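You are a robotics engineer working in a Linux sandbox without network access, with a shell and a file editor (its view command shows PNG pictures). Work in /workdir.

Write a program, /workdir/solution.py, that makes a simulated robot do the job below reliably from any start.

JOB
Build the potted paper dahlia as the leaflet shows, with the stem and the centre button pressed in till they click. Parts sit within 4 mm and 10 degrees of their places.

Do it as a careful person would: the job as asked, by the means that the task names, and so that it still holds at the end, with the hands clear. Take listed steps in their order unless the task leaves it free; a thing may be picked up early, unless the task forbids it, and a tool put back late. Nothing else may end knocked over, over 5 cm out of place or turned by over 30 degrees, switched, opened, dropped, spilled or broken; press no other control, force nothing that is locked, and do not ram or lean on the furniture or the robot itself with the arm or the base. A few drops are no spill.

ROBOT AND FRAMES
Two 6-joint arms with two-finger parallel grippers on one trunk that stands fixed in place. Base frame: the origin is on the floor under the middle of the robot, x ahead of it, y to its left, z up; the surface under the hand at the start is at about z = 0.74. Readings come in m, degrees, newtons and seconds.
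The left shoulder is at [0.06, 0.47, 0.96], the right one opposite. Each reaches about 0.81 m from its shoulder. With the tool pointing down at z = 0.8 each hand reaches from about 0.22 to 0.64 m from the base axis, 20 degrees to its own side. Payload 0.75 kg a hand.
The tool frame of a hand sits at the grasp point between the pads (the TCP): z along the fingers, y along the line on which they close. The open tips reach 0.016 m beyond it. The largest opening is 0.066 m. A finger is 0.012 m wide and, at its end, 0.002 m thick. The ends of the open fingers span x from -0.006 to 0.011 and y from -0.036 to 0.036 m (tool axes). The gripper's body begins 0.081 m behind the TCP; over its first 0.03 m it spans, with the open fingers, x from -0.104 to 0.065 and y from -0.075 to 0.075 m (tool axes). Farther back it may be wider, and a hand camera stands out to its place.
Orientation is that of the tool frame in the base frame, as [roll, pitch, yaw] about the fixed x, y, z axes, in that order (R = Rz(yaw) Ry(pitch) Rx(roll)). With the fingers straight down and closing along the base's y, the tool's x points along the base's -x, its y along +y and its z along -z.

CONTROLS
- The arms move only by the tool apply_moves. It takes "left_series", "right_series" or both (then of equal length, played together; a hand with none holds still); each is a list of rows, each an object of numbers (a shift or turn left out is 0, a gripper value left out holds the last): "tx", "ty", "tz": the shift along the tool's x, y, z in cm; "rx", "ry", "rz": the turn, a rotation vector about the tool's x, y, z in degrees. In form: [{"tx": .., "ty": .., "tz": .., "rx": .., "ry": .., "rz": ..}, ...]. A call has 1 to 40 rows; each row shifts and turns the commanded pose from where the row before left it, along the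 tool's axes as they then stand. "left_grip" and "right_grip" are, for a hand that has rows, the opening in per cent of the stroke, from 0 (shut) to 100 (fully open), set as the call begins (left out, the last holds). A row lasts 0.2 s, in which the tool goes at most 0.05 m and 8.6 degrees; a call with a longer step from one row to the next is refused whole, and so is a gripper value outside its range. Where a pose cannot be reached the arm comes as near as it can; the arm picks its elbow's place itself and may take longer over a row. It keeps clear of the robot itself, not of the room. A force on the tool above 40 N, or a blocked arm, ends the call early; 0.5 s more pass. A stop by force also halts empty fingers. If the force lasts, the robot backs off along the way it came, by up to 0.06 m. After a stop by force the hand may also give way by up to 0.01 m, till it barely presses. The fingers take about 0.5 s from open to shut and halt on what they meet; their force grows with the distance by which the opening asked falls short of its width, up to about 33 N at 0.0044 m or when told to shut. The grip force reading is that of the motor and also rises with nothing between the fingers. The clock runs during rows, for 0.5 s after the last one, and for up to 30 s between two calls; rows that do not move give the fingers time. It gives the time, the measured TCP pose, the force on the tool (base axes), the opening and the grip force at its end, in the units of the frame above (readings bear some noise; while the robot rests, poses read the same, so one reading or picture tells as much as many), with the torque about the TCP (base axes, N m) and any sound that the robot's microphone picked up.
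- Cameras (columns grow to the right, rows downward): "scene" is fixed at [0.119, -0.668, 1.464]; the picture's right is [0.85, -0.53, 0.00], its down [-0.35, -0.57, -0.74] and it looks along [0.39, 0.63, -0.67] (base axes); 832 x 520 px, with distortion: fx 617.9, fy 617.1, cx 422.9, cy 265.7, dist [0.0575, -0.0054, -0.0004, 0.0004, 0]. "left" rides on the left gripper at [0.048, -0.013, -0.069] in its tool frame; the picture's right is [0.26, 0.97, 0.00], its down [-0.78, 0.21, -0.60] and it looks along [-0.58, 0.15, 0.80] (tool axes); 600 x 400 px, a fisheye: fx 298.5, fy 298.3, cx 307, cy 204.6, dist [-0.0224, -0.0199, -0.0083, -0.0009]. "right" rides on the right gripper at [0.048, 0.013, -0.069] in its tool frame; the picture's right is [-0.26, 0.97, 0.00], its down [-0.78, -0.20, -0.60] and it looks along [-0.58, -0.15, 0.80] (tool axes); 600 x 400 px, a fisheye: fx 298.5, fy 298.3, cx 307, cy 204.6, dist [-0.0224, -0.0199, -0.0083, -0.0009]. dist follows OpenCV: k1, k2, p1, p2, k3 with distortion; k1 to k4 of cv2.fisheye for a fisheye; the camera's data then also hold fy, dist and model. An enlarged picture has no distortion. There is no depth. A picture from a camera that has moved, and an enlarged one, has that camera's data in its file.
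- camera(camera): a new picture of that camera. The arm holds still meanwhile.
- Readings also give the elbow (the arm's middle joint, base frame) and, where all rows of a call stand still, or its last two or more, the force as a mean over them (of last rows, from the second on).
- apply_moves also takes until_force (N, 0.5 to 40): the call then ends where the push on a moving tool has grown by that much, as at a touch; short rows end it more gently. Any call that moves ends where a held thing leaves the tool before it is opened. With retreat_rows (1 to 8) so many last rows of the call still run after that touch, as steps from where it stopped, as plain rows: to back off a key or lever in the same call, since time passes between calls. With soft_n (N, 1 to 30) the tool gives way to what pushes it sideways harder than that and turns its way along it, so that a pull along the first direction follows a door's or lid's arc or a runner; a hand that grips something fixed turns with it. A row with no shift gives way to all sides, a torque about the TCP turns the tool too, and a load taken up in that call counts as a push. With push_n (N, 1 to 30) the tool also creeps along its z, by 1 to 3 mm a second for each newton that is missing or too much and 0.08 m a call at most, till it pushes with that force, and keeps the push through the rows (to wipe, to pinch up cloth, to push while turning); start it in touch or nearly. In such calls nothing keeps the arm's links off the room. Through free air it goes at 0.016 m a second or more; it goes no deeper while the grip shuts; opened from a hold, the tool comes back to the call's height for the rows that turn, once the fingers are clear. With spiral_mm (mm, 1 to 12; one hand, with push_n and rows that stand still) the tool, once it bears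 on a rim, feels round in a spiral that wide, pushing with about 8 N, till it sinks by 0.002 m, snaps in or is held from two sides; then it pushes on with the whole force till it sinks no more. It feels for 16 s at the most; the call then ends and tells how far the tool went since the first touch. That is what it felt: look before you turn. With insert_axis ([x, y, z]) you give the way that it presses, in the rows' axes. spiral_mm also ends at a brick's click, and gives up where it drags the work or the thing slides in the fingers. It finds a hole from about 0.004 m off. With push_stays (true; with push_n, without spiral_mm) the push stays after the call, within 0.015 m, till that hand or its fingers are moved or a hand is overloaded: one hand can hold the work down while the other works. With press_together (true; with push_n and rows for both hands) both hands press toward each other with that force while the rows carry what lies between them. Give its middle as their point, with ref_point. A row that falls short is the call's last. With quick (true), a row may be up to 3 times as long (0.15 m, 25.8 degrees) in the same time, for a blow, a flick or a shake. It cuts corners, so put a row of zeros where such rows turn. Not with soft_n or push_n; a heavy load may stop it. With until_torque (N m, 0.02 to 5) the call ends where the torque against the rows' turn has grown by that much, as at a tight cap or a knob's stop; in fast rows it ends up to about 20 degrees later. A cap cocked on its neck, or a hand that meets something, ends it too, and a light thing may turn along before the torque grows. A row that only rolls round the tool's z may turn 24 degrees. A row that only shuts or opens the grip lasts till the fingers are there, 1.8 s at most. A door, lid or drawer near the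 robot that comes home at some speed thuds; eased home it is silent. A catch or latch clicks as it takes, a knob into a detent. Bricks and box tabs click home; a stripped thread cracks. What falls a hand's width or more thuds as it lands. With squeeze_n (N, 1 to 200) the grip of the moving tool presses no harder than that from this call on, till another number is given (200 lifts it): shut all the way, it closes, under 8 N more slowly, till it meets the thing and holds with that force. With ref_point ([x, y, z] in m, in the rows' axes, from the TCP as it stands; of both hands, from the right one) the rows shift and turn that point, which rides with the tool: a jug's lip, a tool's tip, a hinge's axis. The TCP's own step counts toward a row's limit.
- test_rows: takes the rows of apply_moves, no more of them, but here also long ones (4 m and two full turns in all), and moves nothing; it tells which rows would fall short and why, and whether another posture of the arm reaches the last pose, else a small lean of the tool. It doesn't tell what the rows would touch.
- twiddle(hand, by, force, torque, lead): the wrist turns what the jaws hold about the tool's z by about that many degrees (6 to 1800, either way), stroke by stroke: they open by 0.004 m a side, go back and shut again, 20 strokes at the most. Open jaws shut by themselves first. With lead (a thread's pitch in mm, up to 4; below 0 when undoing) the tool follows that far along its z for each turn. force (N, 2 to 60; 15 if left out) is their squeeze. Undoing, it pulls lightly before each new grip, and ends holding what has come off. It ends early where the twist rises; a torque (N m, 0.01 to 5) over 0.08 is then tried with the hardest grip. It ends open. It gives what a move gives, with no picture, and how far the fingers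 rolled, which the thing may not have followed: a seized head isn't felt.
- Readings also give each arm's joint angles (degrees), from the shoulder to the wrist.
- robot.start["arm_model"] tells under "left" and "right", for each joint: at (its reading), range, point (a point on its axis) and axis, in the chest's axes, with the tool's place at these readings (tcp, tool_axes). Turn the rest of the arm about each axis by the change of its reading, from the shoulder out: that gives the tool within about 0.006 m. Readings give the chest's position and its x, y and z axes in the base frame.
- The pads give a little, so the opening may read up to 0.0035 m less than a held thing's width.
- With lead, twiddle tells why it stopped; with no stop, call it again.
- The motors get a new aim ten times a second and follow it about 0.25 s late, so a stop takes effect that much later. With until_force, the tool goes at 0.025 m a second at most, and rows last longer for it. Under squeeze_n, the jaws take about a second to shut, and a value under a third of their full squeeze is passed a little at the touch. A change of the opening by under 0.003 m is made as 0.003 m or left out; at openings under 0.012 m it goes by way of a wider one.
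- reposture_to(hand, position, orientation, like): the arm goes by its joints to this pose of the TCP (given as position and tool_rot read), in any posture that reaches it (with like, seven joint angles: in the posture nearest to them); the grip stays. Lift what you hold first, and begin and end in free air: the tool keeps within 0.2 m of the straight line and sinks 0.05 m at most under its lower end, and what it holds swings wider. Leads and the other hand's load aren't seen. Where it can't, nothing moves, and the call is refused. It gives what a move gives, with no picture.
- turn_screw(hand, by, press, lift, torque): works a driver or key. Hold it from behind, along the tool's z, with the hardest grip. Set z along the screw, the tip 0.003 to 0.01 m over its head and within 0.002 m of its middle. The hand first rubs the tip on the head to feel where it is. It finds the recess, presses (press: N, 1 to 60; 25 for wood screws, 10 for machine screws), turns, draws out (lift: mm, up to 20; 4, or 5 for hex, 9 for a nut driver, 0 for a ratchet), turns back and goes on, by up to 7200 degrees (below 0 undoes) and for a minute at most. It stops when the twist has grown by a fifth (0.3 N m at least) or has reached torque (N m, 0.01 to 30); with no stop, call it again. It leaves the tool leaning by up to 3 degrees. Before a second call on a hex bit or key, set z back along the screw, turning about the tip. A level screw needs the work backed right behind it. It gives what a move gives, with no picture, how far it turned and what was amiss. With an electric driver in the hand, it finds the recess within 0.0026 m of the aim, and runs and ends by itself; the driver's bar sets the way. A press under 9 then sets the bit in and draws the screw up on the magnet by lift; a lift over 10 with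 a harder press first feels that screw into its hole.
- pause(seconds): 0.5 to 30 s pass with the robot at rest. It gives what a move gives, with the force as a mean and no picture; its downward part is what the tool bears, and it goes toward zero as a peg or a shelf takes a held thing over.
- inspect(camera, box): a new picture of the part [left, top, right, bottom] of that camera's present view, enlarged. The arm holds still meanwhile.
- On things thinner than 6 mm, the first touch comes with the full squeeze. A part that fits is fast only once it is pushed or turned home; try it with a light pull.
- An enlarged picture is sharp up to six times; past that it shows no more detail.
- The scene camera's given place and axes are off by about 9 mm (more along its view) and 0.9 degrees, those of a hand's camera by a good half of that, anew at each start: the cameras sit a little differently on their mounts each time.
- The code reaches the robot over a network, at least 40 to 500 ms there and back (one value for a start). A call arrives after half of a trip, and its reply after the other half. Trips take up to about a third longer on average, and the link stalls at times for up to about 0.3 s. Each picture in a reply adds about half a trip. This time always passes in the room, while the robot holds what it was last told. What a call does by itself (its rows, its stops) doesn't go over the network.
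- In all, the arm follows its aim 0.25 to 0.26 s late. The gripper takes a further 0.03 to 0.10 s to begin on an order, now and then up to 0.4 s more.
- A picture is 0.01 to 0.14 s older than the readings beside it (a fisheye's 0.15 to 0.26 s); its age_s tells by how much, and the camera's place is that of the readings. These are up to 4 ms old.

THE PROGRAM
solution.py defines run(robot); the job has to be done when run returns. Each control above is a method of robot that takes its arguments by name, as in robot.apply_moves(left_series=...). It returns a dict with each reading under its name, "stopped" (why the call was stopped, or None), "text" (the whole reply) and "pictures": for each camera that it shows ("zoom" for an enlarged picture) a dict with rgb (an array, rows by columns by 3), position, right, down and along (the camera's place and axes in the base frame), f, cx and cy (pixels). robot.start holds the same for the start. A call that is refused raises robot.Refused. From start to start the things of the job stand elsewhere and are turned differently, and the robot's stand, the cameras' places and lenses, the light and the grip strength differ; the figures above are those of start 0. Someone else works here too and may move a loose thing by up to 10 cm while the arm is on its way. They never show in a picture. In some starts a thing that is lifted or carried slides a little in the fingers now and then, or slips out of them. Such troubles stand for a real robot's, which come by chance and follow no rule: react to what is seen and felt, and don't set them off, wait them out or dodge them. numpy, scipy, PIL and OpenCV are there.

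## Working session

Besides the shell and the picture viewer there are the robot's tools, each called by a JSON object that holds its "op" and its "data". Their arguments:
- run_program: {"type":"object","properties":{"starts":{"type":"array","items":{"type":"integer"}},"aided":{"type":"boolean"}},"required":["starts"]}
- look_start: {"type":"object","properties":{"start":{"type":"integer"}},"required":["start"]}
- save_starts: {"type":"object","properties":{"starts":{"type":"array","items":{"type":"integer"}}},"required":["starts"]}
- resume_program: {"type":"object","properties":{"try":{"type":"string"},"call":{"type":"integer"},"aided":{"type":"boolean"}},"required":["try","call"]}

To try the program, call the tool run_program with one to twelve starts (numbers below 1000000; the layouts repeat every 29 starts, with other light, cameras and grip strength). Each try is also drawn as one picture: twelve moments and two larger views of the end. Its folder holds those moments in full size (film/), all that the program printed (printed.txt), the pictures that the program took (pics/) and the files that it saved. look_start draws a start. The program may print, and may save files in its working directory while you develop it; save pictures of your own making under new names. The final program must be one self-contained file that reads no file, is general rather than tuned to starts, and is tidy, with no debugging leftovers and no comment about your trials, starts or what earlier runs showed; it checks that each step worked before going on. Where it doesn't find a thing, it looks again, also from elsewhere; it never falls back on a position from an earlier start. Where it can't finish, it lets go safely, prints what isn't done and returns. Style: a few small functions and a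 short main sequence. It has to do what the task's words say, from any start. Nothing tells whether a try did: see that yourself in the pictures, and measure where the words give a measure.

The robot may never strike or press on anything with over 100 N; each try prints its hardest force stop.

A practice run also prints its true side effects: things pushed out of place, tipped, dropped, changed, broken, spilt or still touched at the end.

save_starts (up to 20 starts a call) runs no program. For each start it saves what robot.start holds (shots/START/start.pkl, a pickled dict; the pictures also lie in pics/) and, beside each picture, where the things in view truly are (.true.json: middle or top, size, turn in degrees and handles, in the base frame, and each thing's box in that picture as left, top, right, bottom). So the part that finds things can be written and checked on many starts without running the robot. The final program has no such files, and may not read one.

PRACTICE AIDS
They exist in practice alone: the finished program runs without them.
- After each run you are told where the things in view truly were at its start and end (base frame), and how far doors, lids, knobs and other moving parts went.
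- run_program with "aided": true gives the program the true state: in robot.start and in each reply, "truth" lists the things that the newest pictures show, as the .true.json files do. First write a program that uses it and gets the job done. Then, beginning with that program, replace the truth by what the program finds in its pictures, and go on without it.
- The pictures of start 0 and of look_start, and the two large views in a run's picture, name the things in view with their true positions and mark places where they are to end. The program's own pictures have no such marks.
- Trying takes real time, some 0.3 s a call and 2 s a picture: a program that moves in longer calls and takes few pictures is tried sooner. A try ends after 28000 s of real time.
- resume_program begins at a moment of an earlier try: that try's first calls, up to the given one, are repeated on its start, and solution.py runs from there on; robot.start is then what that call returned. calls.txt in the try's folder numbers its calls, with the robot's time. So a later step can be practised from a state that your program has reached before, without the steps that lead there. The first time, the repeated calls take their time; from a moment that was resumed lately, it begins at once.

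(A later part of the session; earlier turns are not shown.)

```bash
cd /workdir; ls src dev; wc -l src/*; cat dev/build.sh dev/mksol.sh; cat src/00_head.py src/05_kit.py src/10_geometry.py src/20_view.py
```

```text
dev:
build.sh
cache_3317_1219.pkl
cache_3646_2037.pkl
cal010.pkl
camlib.py
colstat.py
common.py
data.py
dbg.py
e10.py
e11.py
e12.py
e13.py
e14.py
e15.py
e16.py
e17.py
e18.py
e2.py
e3.py
e4.py
e5.py
e6.py
e7.py
e8.py
e9.py
fitmodel.py
gridview.py
kin.py
leafrect.py
lib.py
mksol.sh
obs.pkl
pnp.py
save.py
t1.py
t10.py
t11.py
t12.py
t13.py
t2.py
t3.py
t4.py
t5.py
t6.py
t7.py
t8.py
t9.py

src:
00_head.py
05_kit.py
10_geometry.py
20_view.py
30_find.py
35_fine.py
40_arm.py
50_calibrate.py
60_plan.py
70_bench.py
80_steps.py
   15 src/00_head.py
   30 src/05_kit.py
  100 src/10_geometry.py
   71 src/20_view.py
  140 src/30_find.py
   68 src/35_fine.py
  161 src/40_arm.py
   60 src/50_calibrate.py
   75 src/60_plan.py
  132 src/70_bench.py
  183 src/80_steps.py
 1035 total
#!/bin/bash
# usage: dev/build.sh [extra files...]  -> solution.py
cd /workdir; cat src/*.py "$@" > solution.py; python -m py_compile solution.py
#!/bin/bash
cd /workdir; cat src/*.py > sol.py; printf '\ndef dbg(*a,**k): pass\ndbg_step=dbg_reply=dbg_view=dbg_views=dbg_state=dbg\n' >> sol.py
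"""Builds the potted paper dahlia.

Each hand works with its camera on top, so that it looks straight down past the fingertips.
The arms first calibrate themselves on the parts that lie on the table. Then the stem is planted,
the rings are taken by their hubs and threaded on in the leaflet's order and turn, and the button
is pressed on. Lengths are in metres and angles in degrees.
"""
from collections import namedtuple
from itertools import product

import cv2
import numpy as np
from scipy.optimize import least_squares
from scipy.spatial.transform import Rotation

# ---------------------------------------------------------------- the kit

TABLE = 0.74
SOIL = TABLE + 0.047  # the plaster in the pot
STEM_RADIUS, STEM_FLAT, STEM_DEPTH, STEM_TOP = 0.004, 0.0026, 0.0315, TABLE + 0.2365
BORE, BORE_MOUTH, POT_MOUTH = 0.0044, 0.005, 0.0059  # radii

# length, width: outline seen from above; rim: its height; hub: radius; pinch: height to grip at;
# tips: how many leaves or petals; turn: of a tip against the large leaves, as in the leaflet
Part = namedtuple("Part", "colour length width rim hub height pinch tips turn", defaults=(0, 0.0))
PARTS = {
    "pot": Part("white", 0.080, 0.080, 0.047, POT_MOUTH, 0.047, 0.0),
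    "felt disc": Part("grey", 0.054, 0.054, 0.0055, 0.0268, 0.0105, 0.003),
    "sleeve": Part("green", 0.012, 0.013, 0.010, 0.007, 0.020, 0.009),
    "large leaves": Part("green", 0.152, 0.039, 0.007, 0.008, 0.012, 0.005, 2, 0.0),
    "small leaves": Part("green", 0.109, 0.029, 0.007, 0.008, 0.012, 0.005, 2, 90.0),
    "calyx": Part("green", 0.044, 0.046, 0.007, 0.009, 0.012, 0.005, 5, 0.0),
    "crimson ring": Part("pink", 0.121, 0.120, 0.009, 0.009, 0.010, 0.004, 12, 0.0),
    "dark pink ring": Part("pink", 0.106, 0.104, 0.011, 0.009, 0.010, 0.004, 12, 15.0),
    "rose pink ring": Part("pink", 0.092, 0.088, 0.014, 0.009, 0.010, 0.0045, 10, 0.0),
    "coral ring": Part("coral", 0.078, 0.076, 0.015, 0.009, 0.010, 0.005, 10, 18.0),
    "peach ring": Part("peach", 0.064, 0.062, 0.016, 0.009, 0.010, 0.0055, 8, 0.0),
    "cream ring": Part("cream", 0.050, 0.048, 0.016, 0.009, 0.010, 0.0055, 8, 22.5),
    "stamen ring": Part("yellow", 0.022, 0.025, 0.007, 0.0109, 0.009, 0.0025),
    "button": Part("brown", 0.015, 0.016, 0.009, 0.009, 0.018, 0.008),
}
ORDER = ["felt disc", "sleeve", "large leaves", "sleeve", "small leaves", "sleeve", "calyx", "crimson ring", "dark pink ring",
         "rose pink ring", "coral ring", "peach ring", "cream ring", "stamen ring", "button"]


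# ---------------------------------------------------------------- geometry

SIDE = {"left": -1.0, "right": 1.0}
UPPER_ARM, ELBOW_OFFSET, FOREARM, HAND = 0.3, 0.06, 0.2996, 0.1997
JOINT_LOW = np.array([-175, -104, 14, -175, 2, -175])
JOINT_HIGH = np.array([175, 71, 178, 175, 126, 175])
SLACK = np.array([5, 1.7, 10, 45, 14, 4])  # what a plan leaves free of these ranges
UP = np.array([0.0, 0.0, 1.0])


def frame(position=(0, 0, 0), rotation=None):
    pose = np.eye(4)
    pose[:3, 3] = position
    if rotation is not None:
        pose[:3, :3] = rotation
    return pose


def turn(vector):
    return Rotation.from_rotvec(vector, degrees=True).as_matrix()


def turn_of(rotation):
    return Rotation.from_matrix(rotation).as_rotvec(degrees=True)


def about_y(angle):
    c, s = np.cos(np.radians(angle)), np.sin(np.radians(angle))
    return np.array([[c, 0, s], [0, 1, 0], [-s, 0, c]])


def about_z(angle):
    c, s = np.cos(np.radians(angle)), np.sin(np.radians(angle))
    return np.array([[c, -s, 0], [s, c, 0], [0, 0, 1]])


def apply(pose, points):
    return np.asarray(points) @ pose[:3, :3].T + pose[:3, 3]


def raised(pose, height):
    return frame(height * UP) @ pose


def unit(vector):
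    return vector / np.linalg.norm(vector, axis=-1, keepdims=True)


def bearing(vector):
    return np.degrees(np.arctan2(vector[1], vector[0]))


def heading(angle):
    angle = np.radians(angle)
    return np.stack([np.cos(angle), np.sin(angle), 0 * angle], -1)


def wrap(angle, period=360.0):
    return (angle + period / 2) % period - period / 2


def apart(a, b):
    """Distance in plan view."""
    return np.linalg.norm((np.asarray(a) - b)[..., :2], axis=-1)


def hand_rotation(azimuth, tilt):
    """Fingers lean from straight down toward the azimuth and close level; the camera is on top."""
    return about_z(azimuth) @ about_y(180 - tilt) @ about_z(180)


def shoulder(hand):
    return np.array([0.06, -0.47 * SIDE[hand], 0.96])


def forward(hand, q):
    """Tool pose and elbow position of the nominal arm."""
    side = SIDE[hand]
    upper = about_z(side * q[0]) @ about_y(q[1])
    elbow = shoulder(hand) + upper @ (ELBOW_OFFSET, 0, UPPER_ARM)
    fore = upper @ about_y(q[2])
    tool = fore @ about_z(side * q[3]) @ about_y(q[4]) @ about_z(side * q[5])
    return frame(elbow + fore[:, 2] * FOREARM + tool[:, 2] * HAND, tool), elbow


def inverse(hand, pose):
    """Joint angles of the nominal arm for a tool pose, or None if it is too far."""
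    side = SIDE[hand]
    wrist = pose[:3, 3] - pose[:3, 2] * HAND - shoulder(hand)
    upper, skew = np.hypot(UPPER_ARM, ELBOW_OFFSET), np.arctan2(ELBOW_OFFSET, UPPER_ARM)
    cosine = (wrist @ wrist - upper ** 2 - FOREARM ** 2) / (2 * upper * FOREARM)
    if abs(cosine) > 1:
        return None
    bend = np.arccos(cosine)
    lean = np.arctan2(np.hypot(*wrist[:2]), wrist[2]) - np.arctan2(FOREARM * np.sin(bend), upper + FOREARM * cosine)
    m = (about_z(bearing(wrist)) @ about_y(np.degrees(lean + bend))).T @ pose[:3, :3]
    return np.array([side * bearing(wrist), np.degrees(lean - skew), np.degrees(bend + skew), side * bearing(m[:, 2]),
                     np.degrees(np.arccos(np.clip(m[2, 2], -1, 1))), side * bearing((-m[2, 0], m[2, 1]))])


# ---------------------------------------------------------------- pictures

class View:
    """A picture with its camera's lens and pose, and the pose of the hand that took it."""

    def __init__(self, picture, pose=None, hand=None):
        self.rgb, self.hand = picture["rgb"], hand
        left, _, right = np.linalg.svd(np.array([picture["right"], picture["down"], picture["along"]]).T)
        self.pose = frame(picture["position"], left @ right) if pose is None else pose
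        self.focal = np.array([picture["f"], picture.get("fy", picture["f"])])
        self.middle = np.array([picture["cx"], picture["cy"]])
        self.fisheye = np.asarray(picture["dist"]) if picture.get("model") == "fisheye" else None

    @property
    def eye(self):
        return self.pose[:3, 3]

    def project(self, points):
        local = (np.asarray(points) - self.eye) @ self.pose[:3, :3]
        if self.fisheye is None:
            return local[..., :2] / np.maximum(local[..., 2:], 1e-6) * self.focal + self.middle
        radius = np.linalg.norm(local[..., :2], axis=-1, keepdims=True) + 1e-12
        angle = np.minimum(np.arctan2(radius, local[..., 2:]), 1.2)
        return local[..., :2] / radius * self._bent(angle) * self.focal + self.middle

    def ray(self, pixels):
        flat = (np.asarray(pixels, float) - self.middle) / self.focal
        radius = np.linalg.norm(flat, axis=-1, keepdims=True) + 1e-12
        angle = np.arctan(radius) if self.fisheye is None else radius.copy()
        for _ in range(0 if self.fisheye is None else 12):
            angle += radius - self._bent(angle)
        return np.concatenate([flat / radius * np.sin(angle), np.cos(angle)], -1) @ self.pose[:3, :3].T

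    def at_height(self, pixels, height):
        ray = self.ray(pixels)
        return self.eye + ray * (height - self.eye[2]) / ray[..., 2:]

    def sample(self, points):
        """Colours at a two-dimensional array of points; black outside the picture."""
        pixels = self.project(points).astype(np.float32)
        return cv2.remap(self.rgb.astype(np.float32), pixels[..., 0], pixels[..., 1], cv2.INTER_LINEAR)

    def tone_at(self, points, blur=0.8):
        """Tones relative to the table's at a two-dimensional array of points."""
        return tones(cv2.GaussianBlur(self.sample(points), (0, 0), blur)) - wood_tone(tones(self.rgb[::3, ::3]))

    def _bent(self, angle):
        return angle * (1 + angle ** 2 * np.polyval(self.fisheye[::-1], angle ** 2))


def plan_grid(middle, reach, step):
    """A level grid of points round the middle; rows run along y and columns along x."""
    offsets = np.arange(-round(reach / step), round(reach / step) + 1) * step
    return np.stack(np.meshgrid(offsets, offsets, [0.0]), -1)[:, :, 0] + middle


def tones(rgb):
    """Logarithms of red over green, green over blue, and green."""
    logs = np.log(rgb + 4.0)
    return np.stack([logs[..., 0] - logs[..., 1], logs[..., 1] - logs[..., 2], logs[..., 1]], -1)


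def wood_tone(tone):
    """The tone of the table, which is most of what is bright and yellowish."""
    flat = tone.reshape(-1, 3)
    flat = flat[(flat[:, 0] > 0) & (flat[:, 0] < 0.4) & (flat[:, 1] > 0.17) & (flat[:, 1] < 0.65) & (flat[:, 2] > 4.1)]
    if len(flat) < 200:
        return np.array([0.18, 0.34, 5.15])
    return np.median(flat[flat[:, 2] > np.percentile(flat[:, 2], 85) - 0.6], axis=0)
```

```bash
cd /workdir; cat src/30_find.py src/35_fine.py
```

```text
# ---------------------------------------------------------------- finding things on the table

Sighting = namedtuple("Sighting", "name position turn view whole")
Thing = namedtuple("Thing", "name position turn votes")
PLAN_STEP = 0.001


def colour_masks(tone):
    """Where each colour of the kit is, from tones relative to the table's."""
    red, yellow, light = tone[..., 0], tone[..., 1], tone[..., 2]
    warm, rich = red - 0.8 * yellow, red + yellow
    return {
        "wood": (abs(warm) < 0.1) & (rich > -0.22) & (rich < 0.6) & (light > -1.0),
        "green": (red < -0.15) & (yellow > -0.1) & (warm < -0.2) & (light > -2.8),
        "yellow": (red > -0.15) & (yellow > 0.45) & (light > -1.1),
        "pink": (red > 0.15) & (yellow < -0.17) & (warm > 0.33),
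        "coral": (warm > 0.15) & (yellow > -0.25) & (light > -1.0),
        "brown": (warm > 0.08) & (rich > 0.04) & (light < -0.2),
        "grey": (warm > 0.02) & (warm < 0.3) & (rich < 0.08) & (light < -0.35) & (light > -1.6),
        "white": (rich < -0.2) & (light > -0.25),
    }


def outlines(mask, seam):
    """The outer outlines of a mask's blobs, after closing its seams."""
    mask = cv2.morphologyEx(mask.astype(np.uint8), cv2.MORPH_CLOSE, cv2.getStructuringElement(cv2.MORPH_ELLIPSE, (seam, seam)))
    return [c for c in cv2.findContours(mask, cv2.RETR_LIST, cv2.CHAIN_APPROX_NONE)[0] if cv2.contourArea(c, True) < -80]


def surroundings(outline, mask):
    """The share of a band round an outline that lies in the mask."""
    left, top, width, height = cv2.boundingRect(outline)
    if min(left, top) < 8 or max(left + width, top + height) > len(mask) - 8:
        return 0.0
    band = np.zeros((height + 16, width + 16), np.uint8)
    for thickness, value in ((13, 1), (7, 0), (-1, 0)):
        cv2.drawContours(band, [outline], 0, value, thickness, offset=(8 - left, 8 - top))
    return mask[top - 8:top + height + 8, left - 8:left + width + 8][band > 0].mean()


def coloured_things(view, grid, masks):
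    """Parts that stand out by their colour, told apart by their size."""
    for colour in masks.keys() & {part.colour for part in PARTS.values()}:
        for outline in outlines(masks[colour], 7 if colour == "green" else 3):
            moments = cv2.moments(outline)
            spot = grid[0, 0] + np.array([moments["m10"], moments["m01"], 0]) / moments["m00"] * PLAN_STEP
            width, length = np.sort(cv2.minAreaRect(outline)[1]) * PLAN_STEP
            slant = apart(spot, view.eye) / (view.eye[2] - spot[2])
            fits = []
            for name, part in PARTS.items():
                scale = (view.eye[2] - TABLE - part.rim) / (view.eye[2] - spot[2])
                stretch = 1.5 * part.rim * slant if part.length < 0.06 else 0.0
                misfit = max(abs(length * scale - part.length - stretch) / (0.1 * part.length + 0.005),
                             abs(width * scale - part.width) / (0.1 * part.width + 0.005))
                if part.colour == colour and misfit < 1 and moments["m00"] * PLAN_STEP ** 2 > 0.45 * length * width:
                    fits.append((misfit, name, view.eye + (spot - view.eye) * scale))
            if fits and slant < 1.3:
                _, name, position = min(fits)
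                clear = surroundings(outline, ~masks["white"] if name == "pot" else masks["wood"])
                axis = 0.5 * bearing((moments["mu20"] - moments["mu02"], 2 * moments["mu11"]))
                if clear > 0.7:
                    yield Sighting(name, position, axis, view, clear > 0.93)


def pale_rings(view, grid, tone, masks):
    """The peach and cream rings are nearly the table's colour, so they are found by their bright hubs."""
    radius = apart(plan_grid(np.zeros(3), 0.046, PLAN_STEP), 0)
    bore, hub, foot = (((radius >= low) & (radius < high)).astype(np.float32) for low, high in ((0, 0.003), (0.005, 0.0075), (0.009, 0.012)))
    light, half = np.ascontiguousarray(tone[..., 2]), len(radius) // 2
    bore, hub, foot = (cv2.filter2D(light, -1, band[half - 12:half + 13, half - 12:half + 13] / band.sum()) for band in (bore, hub, foot))
    score = np.minimum(0.5 * (hub - bore), hub - foot + 0.02)
    peaks = (score > 0.05) & (score == cv2.dilate(score, np.ones((21, 21)))) & (hub > -0.5)
    for row, column in np.argwhere(peaks[half:-half, half:-half]):
        window = np.s_[row:row + len(radius), column:column + len(radius)]
        petals, table = (radius > 0.012) & (radius < 0.019), (radius > 0.038) & (radius < 0.046) & masks["wood"][window]
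        foreign = (masks["green"] | masks["yellow"])[window][radius < 0.019].any() or np.percentile(light[window][petals], 10) < -1.0
        if table.sum() > 1500 and not foreign:
            red, yellow, _ = np.median(tone[window][petals], axis=0) - np.median(tone[window][table], axis=0)
            warm, rich = red - 0.8 * yellow, red + yellow
            name = "peach ring" if 0.045 < warm < 0.19 and rich > -0.05 else "cream ring" if abs(warm) < 0.04 and rich < -0.03 else None
            if name:
                yield Sighting(name, grid[row + half, column + half], 0.0, view, False)


def sightings(view):
    """The parts that a picture shows on the table."""
    grid = plan_grid(np.r_[view.eye[:2], TABLE + 0.01], min(0.45, 1.5 * (view.eye[2] - TABLE)), PLAN_STEP)
    tone = view.tone_at(grid)
    masks = colour_masks(tone)
    return [*coloured_things(view, grid, masks), *pale_rings(view, grid, tone, masks)]


def gather(seen):
    """The things that sightings agree on, best seen first; their positions are the middles of their tops."""
    seen, things = sorted(seen, key=lambda s: not s.whole), []
    while seen:
        groups = [[s for s in seen if s.name == seed.name and apart(s.position, seed.position) < 0.011] for seed in seen]
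        group = max(groups, key=lambda g: sum(1 + s.whole for s in g))
        best = [s for s in group if s.whole == group[0].whole]
        part, top = PARTS[group[0].name], np.r_[np.median([s.position[:2] for s in best], axis=0), TABLE + PARTS[group[0].name].height]
        turns = np.array([petal_turn(s.view, np.r_[s.position[:2], top[2]], part) if part.tips > 2 else s.turn for s in best])
        mean_turn = np.degrees(np.angle(np.exp(1j * np.radians(part.tips * turns)).sum())) / max(part.tips, 1)
        things.append(Thing(group[0].name, top, mean_turn, sum(1 + s.whole for s in group)))
        seen = [s for s in seen if apart(s.position, top) > 0.5 * part.width + 0.006]
    return things


def votes_for(colour, views, grid):
    """How many of the views show that colour at each point of the grid."""
    return sum(colour_masks(view.tone_at(grid, 0.3))[colour].astype(np.float32) for view in views)


def find_upright_stem(views, middle, reach, heights):
    """Points of the stem at these heights, where views from different places all show green; None if there is none."""
    grid = plan_grid(np.r_[middle[:2], 0], reach, 0.002)
    votes = np.array([votes_for("green", views, grid + height * UP) for height in heights])
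    score = cv2.GaussianBlur(np.min([cv2.dilate(v, np.ones((3, 3))) for v in votes], axis=0), (0, 0), 1.5)
    near = apart(grid, grid.reshape(-1, 3)[score.argmax()]) < 0.011
    weights = [np.maximum(v[near] - 0.6 * v[near].max(), 0) for v in votes]
    if score.max() < 1.7:
        return None
    return np.array([w @ grid[near] / w.sum() + height * UP for w, height in zip(weights, heights)])


def leaflet_columns(views):
    """The leaning leaflet as upright columns (x, y, radius, top), from the line where wood turns to white."""
    grid = plan_grid(np.array([0.65, 0.05, TABLE]), 0.42, 0.006)
    white, wood = votes_for("white", views, grid), votes_for("wood", views, grid)
    slope = np.stack(np.gradient((white - wood) / (white + wood + 1))[::-1], -1).reshape(-1, 2)
    points, edges = grid.reshape(-1, 3), []
    for angle in range(-48, 49, 3):
        rise = np.maximum(slope @ heading(angle)[:2], 0) ** 2
        lines = (points @ heading(angle) / 0.01 + 100).astype(int)
        on = lines == np.bincount(lines, rise).argmax()
        edges.append((rise[on].sum(), angle, rise[on] @ points[on] / (rise[on].sum() + 1e-9)))
    _, angle, middle = max(edges)
    return np.array([[*(middle + (back + 0.012) * heading(angle) + along * heading(angle + 90))[:2], 0.014, TABLE + 1.73 * (back + 0.012)]
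                     for back in np.arange(0, 0.15, 0.02) for along in np.arange(-0.24, 0.25, 0.02)])


# ---------------------------------------------------------------- close looks

def edge_field(view, grid):
    """The direction of edges as doubled-angle complex numbers; faint and strong edges weigh nearly alike."""
    logs = cv2.GaussianBlur(np.log(view.sample(grid) + 8.0), (0, 0), 1.2)
    slope = cv2.Sobel(logs, -1, 1, 0, scale=1 / 8) + 1j * cv2.Sobel(logs, -1, 0, 1, scale=1 / 8)
    field = (slope ** 2).sum(axis=-1)
    strength = np.sqrt(abs(field)) + 1e-9
    return field / strength ** 2 * np.log1p(strength / 0.015)


def find_circles(view, middle, reach, radii, through=()):
    """The centre of level concentric circles near a point, at its height, and how well they show.
    With through, only what is seen through bore openings at these points counts."""
    step = 0.0001 if reach + max(radii) < 0.025 else 0.0002
    grid = plan_grid(middle, reach + max(radii) + 6 * step, step)
    field = edge_field(view, grid)
    for opening in through:
        field *= apart(view.eye + (grid - view.eye) * (opening - view.eye)[2] / (middle - view.eye)[2], opening) < BORE - 0.0004
    offsets = plan_grid(np.zeros(3), max(radii) + 5 * step, step)
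    ring = sum(np.exp(-0.5 * ((apart(offsets, 0) - radius) / (1.3 * step)) ** 2) / radius for radius in radii)
    kernel = ring / ring.sum() * np.exp(2j * np.arctan2(offsets[..., 1], offsets[..., 0]))
    score = sum(cv2.matchTemplate(part(field).astype(np.float32), part(kernel).astype(np.float32), cv2.TM_CCORR) for part in (np.real, np.imag))
    row, column = np.array(np.unravel_index(score.argmax(), score.shape)) + len(offsets) // 2
    return grid[row, column], score.max()


def hub_circles(part):
    return (part.hub,) if part is PARTS["button"] else (BORE, BORE_MOUTH, part.hub)


def find_hub(view, part, guess, reach, depth):
    """The middle of a hub's top, whose distance is told by its apparent size, and how well it shows."""
    rises = np.arange(-depth, depth + 1e-6, 0.001)
    fits = [find_circles(view, guess + (view.eye - guess) * rise / (view.eye - guess)[2], reach, hub_circles(part)) for rise in rises]
    scores = np.array([score for _, score in fits])
    weights = np.maximum(scores - 0.93 * scores.max(), 1e-9)
    return weights @ np.array([middle for middle, _ in fits]) / weights.sum(), scores.max()


def petal_turn(view, top, part, facing=0.0, spread=180.0):
    """The bearing of a petal's tip, from the slant of the petals' flanks within a spread of bearings."""
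    bearings = facing + np.arange(-spread, spread, 1.0)
    radii = np.linspace(0.39, 0.53, 18)[:, None, None] * (part.length + 0.003)
    slant = edge_field(view, top + (part.rim - part.height) * UP + radii * heading(bearings)).imag.sum(axis=0)
    return np.degrees(np.angle(-1j * slant @ np.exp(1j * np.radians(part.tips * bearings)))) / part.tips


def trace_stem(view, low, high, reach):
    """The ends of a stretch of the stem, sought beside a line, with its apparent width and how well it shows."""
    step, along = 0.0001, np.linspace(0, 1, 60)[:, None]
    across = unit(np.cross(high - low, low - view.eye))
    offsets = np.arange(-reach - 0.006, reach + 0.006, step)
    tone = tones(cv2.GaussianBlur(view.sample((low + along * (high - low))[:, None] + offsets[:, None] * across), (0, 0), 1.0))
    columns, leans = np.arange(len(offsets)), np.arange(-80, 81)
    sheared = np.clip(columns + np.round(leans[:, None, None] * (along - 0.5)).astype(int), 0, len(offsets) - 1)
    green, slope = (image[np.arange(len(along))[:, None], sheared].mean(axis=1)
                    for image in (np.clip(-tone[..., 0] / 0.15, 0, 1), np.clip(np.gradient(tone[..., 2], axis=1), -0.25, 0.25)))
    band = cv2.blur(green, (71, 1)) - cv2.blur(green, (121, 1))
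    lean, column = np.unravel_index(band.argmax(), band.shape)
    edges = []
    for side in (-1, 1):
        near = (abs(columns - column - side * STEM_RADIUS / step) < 9) * (abs(leans - leans[lean]) < 12)[:, None]
        row, edge = np.unravel_index((side * slope * near).argmax(), near.shape)
        edges.append(offsets[edge] + np.array([-0.5, 0.5]) * leans[row] * step)
    return np.array([low, high]) + np.mean(edges, axis=0)[:, None] * across, np.mean(edges[1] - edges[0]), band.max() / 0.41
```

```bash
cd /workdir; cat src/40_arm.py src/50_calibrate.py src/60_plan.py
```

```text
# ---------------------------------------------------------------- the arms

PINCH = np.array([-0.002, 0.0, 0.016])  # the fingertips' lowest corner, in tool axes
FULL_OPENING = 0.066
SAG = np.array([0.0, 0.95, 0.55, 0.0, 0.1, 0.0])  # how far the joints usually hang from their aims
FRICTION = np.array([0.15, 0.65, 0.45, 0.2, 0.25, 0.3])  # and how far they trail them on top of that
SOFTNESS = np.degrees(1 / np.array([100, 350, 305, 53, 90, 50]))  # degrees that they give for a newton metre


class Mishap(Exception):
    """A step did not work out."""


class Arm:
    """One arm with its calibration. Its poses are true poses of the tool's axes at the pinch point."""

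    reply = None  # the newest readings, which hold both arms

    def __init__(self, robot, hand):
        self.robot, self.hand = robot, hand
        self.offsets, self.base, self.mount = np.zeros(6), np.eye(4), np.eye(4)
        Arm.reply = robot.start
        self.aim, self.lag, self.drift = self.joints, SAG, np.zeros(3)
        self.camera = np.linalg.inv(self.read_pose) @ View(robot.start["pictures"][hand]).pose

    def reading(self, name):
        return self.reply[f"{self.hand}_{name}"]

    @property
    def read_pose(self):
        return frame(self.reading("position"), Rotation.from_euler("xyz", self.reading("tool_rot"), degrees=True).as_matrix())

    @property
    def joints(self):
        return inverse(self.hand, self.read_pose)

    @property
    def pose(self):
        return self.pose_at(self.joints)

    def pose_at(self, joints):
        return self.base @ forward(self.hand, joints + self.offsets)[0] @ frame(PINCH)

    def camera_at(self, joints):
        return self.pose_at(joints) @ frame(-PINCH) @ self.mount @ self.camera

    def solve(self, pose, slack=0.0):
        """Joint readings for a pose; None if it is out of reach or within the slack of a joint's end."""
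        joints = inverse(self.hand, np.linalg.inv(self.base) @ pose @ frame(-PINCH))
        if joints is None:
            return None
        joints = joints - self.offsets
        return joints if np.all((joints > JOINT_LOW + slack) & (joints < JOINT_HIGH - slack)) else None

    def reach(self, pose):
        joints = self.solve(pose)
        if joints is None:
            raise Mishap(f"the {self.hand} arm does not reach there")
        return joints

    def play(self, aims, **options):
        """Sends the arm through joint aims, a row for each."""
        poses = [forward(self.hand, joints)[0] for joints in [self.aim, *aims]]
        steps = [np.linalg.inv(a) @ b for a, b in zip(poses, poses[1:])]
        rows = [dict(zip(("tx", "ty", "tz", "rx", "ry", "rz"), np.r_[100 * s[:3, 3], turn_of(s[:3, :3])].tolist())) for s in steps]
        self.aim = aims[-1]
        for first in range(0, len(rows), 40):
            Arm.reply = self.robot.apply_moves(**{f"{self.hand}_series": rows[first:first + 40]}, **options)
            dbg_reply(self)
            if self.reply["stopped"]:
                self.reset(self.joints)
                raise Mishap(f"the {self.hand} arm was stopped")

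    def path(self, joints, stride):
        """Aims on the way to a posture: straight in joint space, but with the shoulder keeping the hand from sinking."""
        for count in range(1, 200):
            aims = np.linspace(self.aim, joints, count + 1)
            places = np.array([forward(self.hand, q)[0][:3, 3] for q in aims])
            sinking = np.linspace(places[0, 2], places[-1, 2], count + 1) - places[:, 2]
            aims[:, 1] -= np.degrees(np.maximum(sinking, 0) / apart(places, shoulder(self.hand)))
            poses = [forward(self.hand, q)[0] for q in aims]
            if all(np.linalg.norm((b - a)[:3, 3]) < stride and np.trace(a[:3, :3].T @ b[:3, :3]) > 2.98 for a, b in zip(poses, poses[1:])):
                return aims[1:]

    def reset(self, joints):
        """Goes to a posture by the robot's own means, after which the commanded pose is known again."""
        self.aim, self.lag, self.drift = joints - SAG, SAG, np.zeros(3)
        pose = forward(self.hand, self.aim)[0]
        angles = Rotation.from_matrix(pose[:3, :3]).as_euler("xyz", degrees=True)
        Arm.reply = self.robot.reposture_to(hand=self.hand, position=pose[:3, 3].tolist(), orientation=angles.tolist(),
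                                            like=np.insert(self.aim, 2, 0.0).tolist())

    def swing(self, pose):
        """A long move through free air."""
        joints = self.reach(pose)
        self.play([*self.path(joints - SAG, 0.045), joints - SAG])
        self.reset(joints)

    def step(self, pose, push=0.0):
        """A short move, with a downward push in newtons, that allows for the drift seen so far and learns from its miss."""
        joints = self.reach(frame(-self.drift) @ pose)
        levers = np.array([(self.pose_at(joints + nudge) - self.pose_at(joints))[2, 3] for nudge in 0.01 * np.eye(6)]) / np.radians(0.01)
        self.play(self.path(joints - self.lag - push * levers * SOFTNESS, 0.02))
        self.drift = self.drift + 0.3 * (self.pose - pose)[:3, 3]
        dbg_step(self, pose)

    def lead(self, start, end):
        """Has the aims run ahead of the joints by their friction, for moves in this direction."""
        self.lag = SAG - FRICTION * np.clip((self.reach(end) - self.reach(start)) / 0.3, -1, 1)

    def lower(self, pose):
        """Comes straight down on a pose in ever shorter steps; gives the miss."""
        height = (self.pose - pose)[2, 3]
        self.lead(raised(pose, 0.02), pose)
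        while height > 0:
            height -= height if height < 0.0025 else np.clip(0.33 * height, 0.0017, 0.06)
            self.step(raised(pose, height))
        return (self.pose - pose)[:3, 3]

    def lift(self, pose, height):
        """Goes straight up from a pose, slowly at first."""
        self.lead(pose, raised(pose, 0.02))
        for rise in (0.004, 0.01, 0.02, 0.04, 0.08, 0.14, 0.2):
            if (self.pose - pose)[2, 3] < rise < 0.8 * height:
                self.step(raised(pose, rise))
        self.step(raised(pose, height))

    def press(self, travel):
        """Pushes straight down, harder and harder, until something snaps or the hand has sunk that far."""
        start, snapped = self.pose, False
        for push in np.arange(1.5, 29, 1.5):
            self.step(raised(start, (self.pose - start)[2, 3]), push)
            snapped = "snap" in str(self.reply.get("heard"))
            if snapped or (start - self.pose)[2, 3] > travel:
                break
        self.drift[2] = 0.0
        self.step(raised(start, (self.pose - start)[2, 3]))
        return snapped

    def grip(self, opening, **options):
        self.play([self.aim] * 2, **{f"{self.hand}_grip": min(100.0, 100 * opening / FULL_OPENING)}, **options)

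    def joints_in(self, picture):
        return inverse(self.hand, View(picture).pose @ np.linalg.inv(self.camera))

    def view_of(self, picture):
        joints = self.joints_in(picture)
        return View(picture, self.camera_at(joints), self.pose_at(joints))

    def look(self):
        return self.view_of(self.robot.camera(camera=self.hand)["pictures"][self.hand])

    def zoom(self, point, reach):
        """An enlarged picture of the surroundings of a point."""
        view = View(self.robot.start["pictures"][self.hand], self.camera_at(self.joints))
        half = np.clip(reach / np.linalg.norm(point - view.eye) * view.focal[0], 50, 190)
        middle = np.clip(view.project(point), half, np.array(view.rgb.shape[1::-1]) - half)
        box = np.r_[middle - half, middle + half].round().astype(int).tolist()
        return self.view_of(self.robot.inspect(camera=self.hand, box=box)["pictures"]["zoom"])


# ---------------------------------------------------------------- self-calibration

# likely errors of the joints' zeros, the arm's foot (shift, turn) and the camera's mount (shift, turn)
ERROR_SPREAD = np.repeat([1.0, 3.0, 0.008, 0.5, 0.004, 0.5], 3)
FINGERTIPS = np.array([[0.008, -0.0335, 0.016], [0.008, 0.0335, 0.016]])


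def set_errors(arm, errors):
    errors = errors * ERROR_SPREAD
    foot = frame(shoulder(arm.hand))
    arm.offsets = errors[:6]
    arm.base = foot @ frame(errors[6:9], turn(errors[9:12])) @ np.linalg.inv(foot)
    arm.mount = frame(errors[12:15], turn(errors[15:18]))


def calibrate(arms, shots):
    """Adjusts the arms' errors until the pictures agree on where the parts lie; gives the misfit in pixels."""
    seen = [(index, s) for index, (arm, picture) in enumerate(shots) for s in sightings(arm.view_of(picture)) if s.whole and s.name != "sleeve"]
    names = sorted({s.name for _, s in seen})
    places = np.array([np.median([s.position for _, s in seen if s.name == name], axis=0) for name in names])
    seen = [(index, s) for index, s in seen if apart(s.position, places[names.index(s.name)]) < 0.08]
    which_shot, which_place = np.array([(index, names.index(s.name)) for index, s in seen]).T
    rays = np.array([unit(s.position - s.view.eye) @ s.view.pose[:3, :3] for _, s in seen])
    postures = [(arm, arm.joints_in(picture)) for arm, picture in shots]
    tip_rays = [fingertip_rays(arm, [picture for owner, picture in shots if owner is arm]) for arm in arms]
    count = len(arms) * len(ERROR_SPREAD)

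    def misfits(x):
        for arm, errors in zip(arms, np.split(x[:count], len(arms))):
            set_errors(arm, errors)
        poses = np.array([arm.camera_at(joints) for arm, joints in postures])[which_shot]
        points = places + np.pad(x[count:].reshape(-1, 2), ((0, 0), (0, 1))) * 0.01
        parts = np.einsum("ni,nij->nj", unit(points[which_place] - poses[:, :3, 3]), poses[:, :3, :3]) - rays
        tips = [unit(apply(np.linalg.inv(arm.mount @ arm.camera), FINGERTIPS)) - tip for arm, tip in zip(arms, tip_rays)]
        return 300 * np.vstack([parts, *tips])

    x = np.zeros(count + 2 * len(names))
    for scale in (10.0, 3.0, 1.2, 1.2):
        weights = 1 / np.hypot(1, np.linalg.norm(misfits(x), axis=1, keepdims=True) / scale)
        x = least_squares(lambda y: np.r_[(misfits(y) * weights).ravel(), 0.6 * y[:count]], x, max_nfev=4).x
    dbg('calibration', np.median(np.linalg.norm(misfits(x), axis=1)))
    return np.median(np.linalg.norm(misfits(x), axis=1))


def fingertip_rays(arm, pictures):
    """Rays, in the camera's axes, to the upper corners of the open fingers, which alone stay dark in all pictures."""
    view = View(pictures[0], arm.camera)
    brightest = np.max([p["rgb"][..., 1] / np.percentile(p["rgb"][..., 1], 90) for p in pictures], axis=0).astype(np.float32)
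    rays = []
    for tip in FINGERTIPS:
        middle = view.project(tip)
        outward = unit(view.project(tip + (0.001, -0.001 * np.sign(tip[1]) * 0.6, 0.001)) - middle)
        pixels = plan_grid(np.r_[middle, 0], 45, 0.25)[..., :2].astype(np.float32)
        patch = cv2.remap(brightest, pixels[..., 0], pixels[..., 1], cv2.INTER_CUBIC)
        finger = max(outlines(patch < 0.55, 3), key=cv2.contourArea)[:, 0]
        corner = finger[np.argsort(finger @ outward)[-5:]]
        rays.append(view.ray(pixels[corner[:, 1], corner[:, 0]].mean(axis=0)) @ arm.camera[:3, :3])
    return np.array(rays)


# ---------------------------------------------------------------- room for the hand

TRAVEL = 1.025
# the hand as balls (x, y, z, radius) in tool axes: fingers, body, wrist and the two cameras
HAND_BALLS = np.array([(0, y * 0.024, -0.02, 0.014) for y in (-1, 1)] + [(0, y * 0.032, -0.055, 0.022) for y in (-1, 1)]
                      + [(0, y * 0.025, -0.1, 0.029) for y in (-2, -1, 0, 1, 2)] + [(0, 0, -0.15, 0.042), (0, 0, -0.2, 0.042)]
                      + [(-0.05, 0, -0.115, 0.024), (-0.09, -0.01, -0.117, 0.025), (-0.09, 0.01, -0.117, 0.025), (0.05, 0, -0.08, 0.027)])
DECK_FRONT, DECK_TOP = 0.181, 0.836  # the robot's own deck, which it keeps clear of
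SKEWS = [sign * skew for skew in range(8, 93, 3) for sign in (1, -1)]
Stance = namedtuple("Stance", "strain arm azimuth tilt")


def clearance(arm, joints, columns):
    """How far hand and forearm stay from upright columns (x, y, radius, top) when they come down to a posture."""
    read, elbow = forward(arm.hand, joints)
    balls = apply(read, HAND_BALLS[:, :3])
    if np.any(np.hypot(np.maximum(balls[:, 0] - DECK_FRONT, 0), np.maximum(balls[:, 2] - DECK_TOP, 0)) < HAND_BALLS[:, 3]):
        return -1.0
    points = apply(arm.pose_at(joints), HAND_BALLS[:, :3] - PINCH)
    points = np.vstack([points, np.linspace(points[10], elbow, 7)[1:]])
    beside = np.maximum(apart(points[:, None], columns[:, :3]) - columns[:, 2], 0)
    above = np.maximum(points[:, 2:] - columns[:, 3], 0)
    return np.min(np.hypot(beside, above) - np.r_[HAND_BALLS[:, 3], [0.042] * 6][:, None])


def at_travel(pose):
    return raised(pose, TRAVEL - pose[2, 3])


def strain(arm, pose, columns):
    """How awkward it is to come straight down to a pose; infinite if the arm can't or has no room."""
    low, high = arm.solve(pose, SLACK), arm.solve(at_travel(pose), SLACK)
    room = -1.0 if low is None or high is None or abs(low - high).max() > 100 else clearance(arm, low, columns)
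    if room < 0.008:
        return np.inf
    return max(0, 0.025 - room) * 60 + max(0, 45 - min(low[2], high[2])) / 25 + max(0, 35 - min(low[4], high[4])) / 20


def stances(arms, point, tilts, columns):
    """The ways in which a hand can come straight down to a point, best first."""
    found = []
    for arm, tilt, skew in product(arms, tilts, SKEWS):
        azimuth = bearing(point - shoulder(arm.hand)) + skew
        awkward = strain(arm, frame(point, hand_rotation(azimuth, tilt)), columns) + abs(abs(skew) - 28) / 80 + abs(tilt - 30) / 15
        if awkward < np.inf:
            found.append(Stance(awkward, arm, azimuth, tilt))
    return sorted(found, key=lambda stance: stance.strain)


def posed(stance, point):
    return frame(point, hand_rotation(stance.azimuth, stance.tilt))


def skew_side(stance, point):
    """The wrist has to roll nearly a full turn to get from one side to the other."""
    return wrap(stance.azimuth - bearing(point - shoulder(stance.arm.hand))) > 0


def pinch_point(thing):
    return thing.position + (PARTS[thing.name].pinch - PARTS[thing.name].height) * UP


def period(part):
    """Turns by this much look alike, since the leaves, which count as the zero, are alike after half a turn."""
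    return 360 / np.lcm(part.tips, 2)


def footprint(thing):
    """A part as upright columns."""
    part = PARTS[thing.name]
    spots = np.linspace(-0.5, 0.5, 7) * (part.length - part.width) if part.tips == 2 else [0.0]
    return np.array([[*(thing.position + spot * heading(thing.turn))[:2], part.width / 2 + 0.003, thing.position[2] + max(0, part.rim - part.height)]
                     for spot in spots])
```

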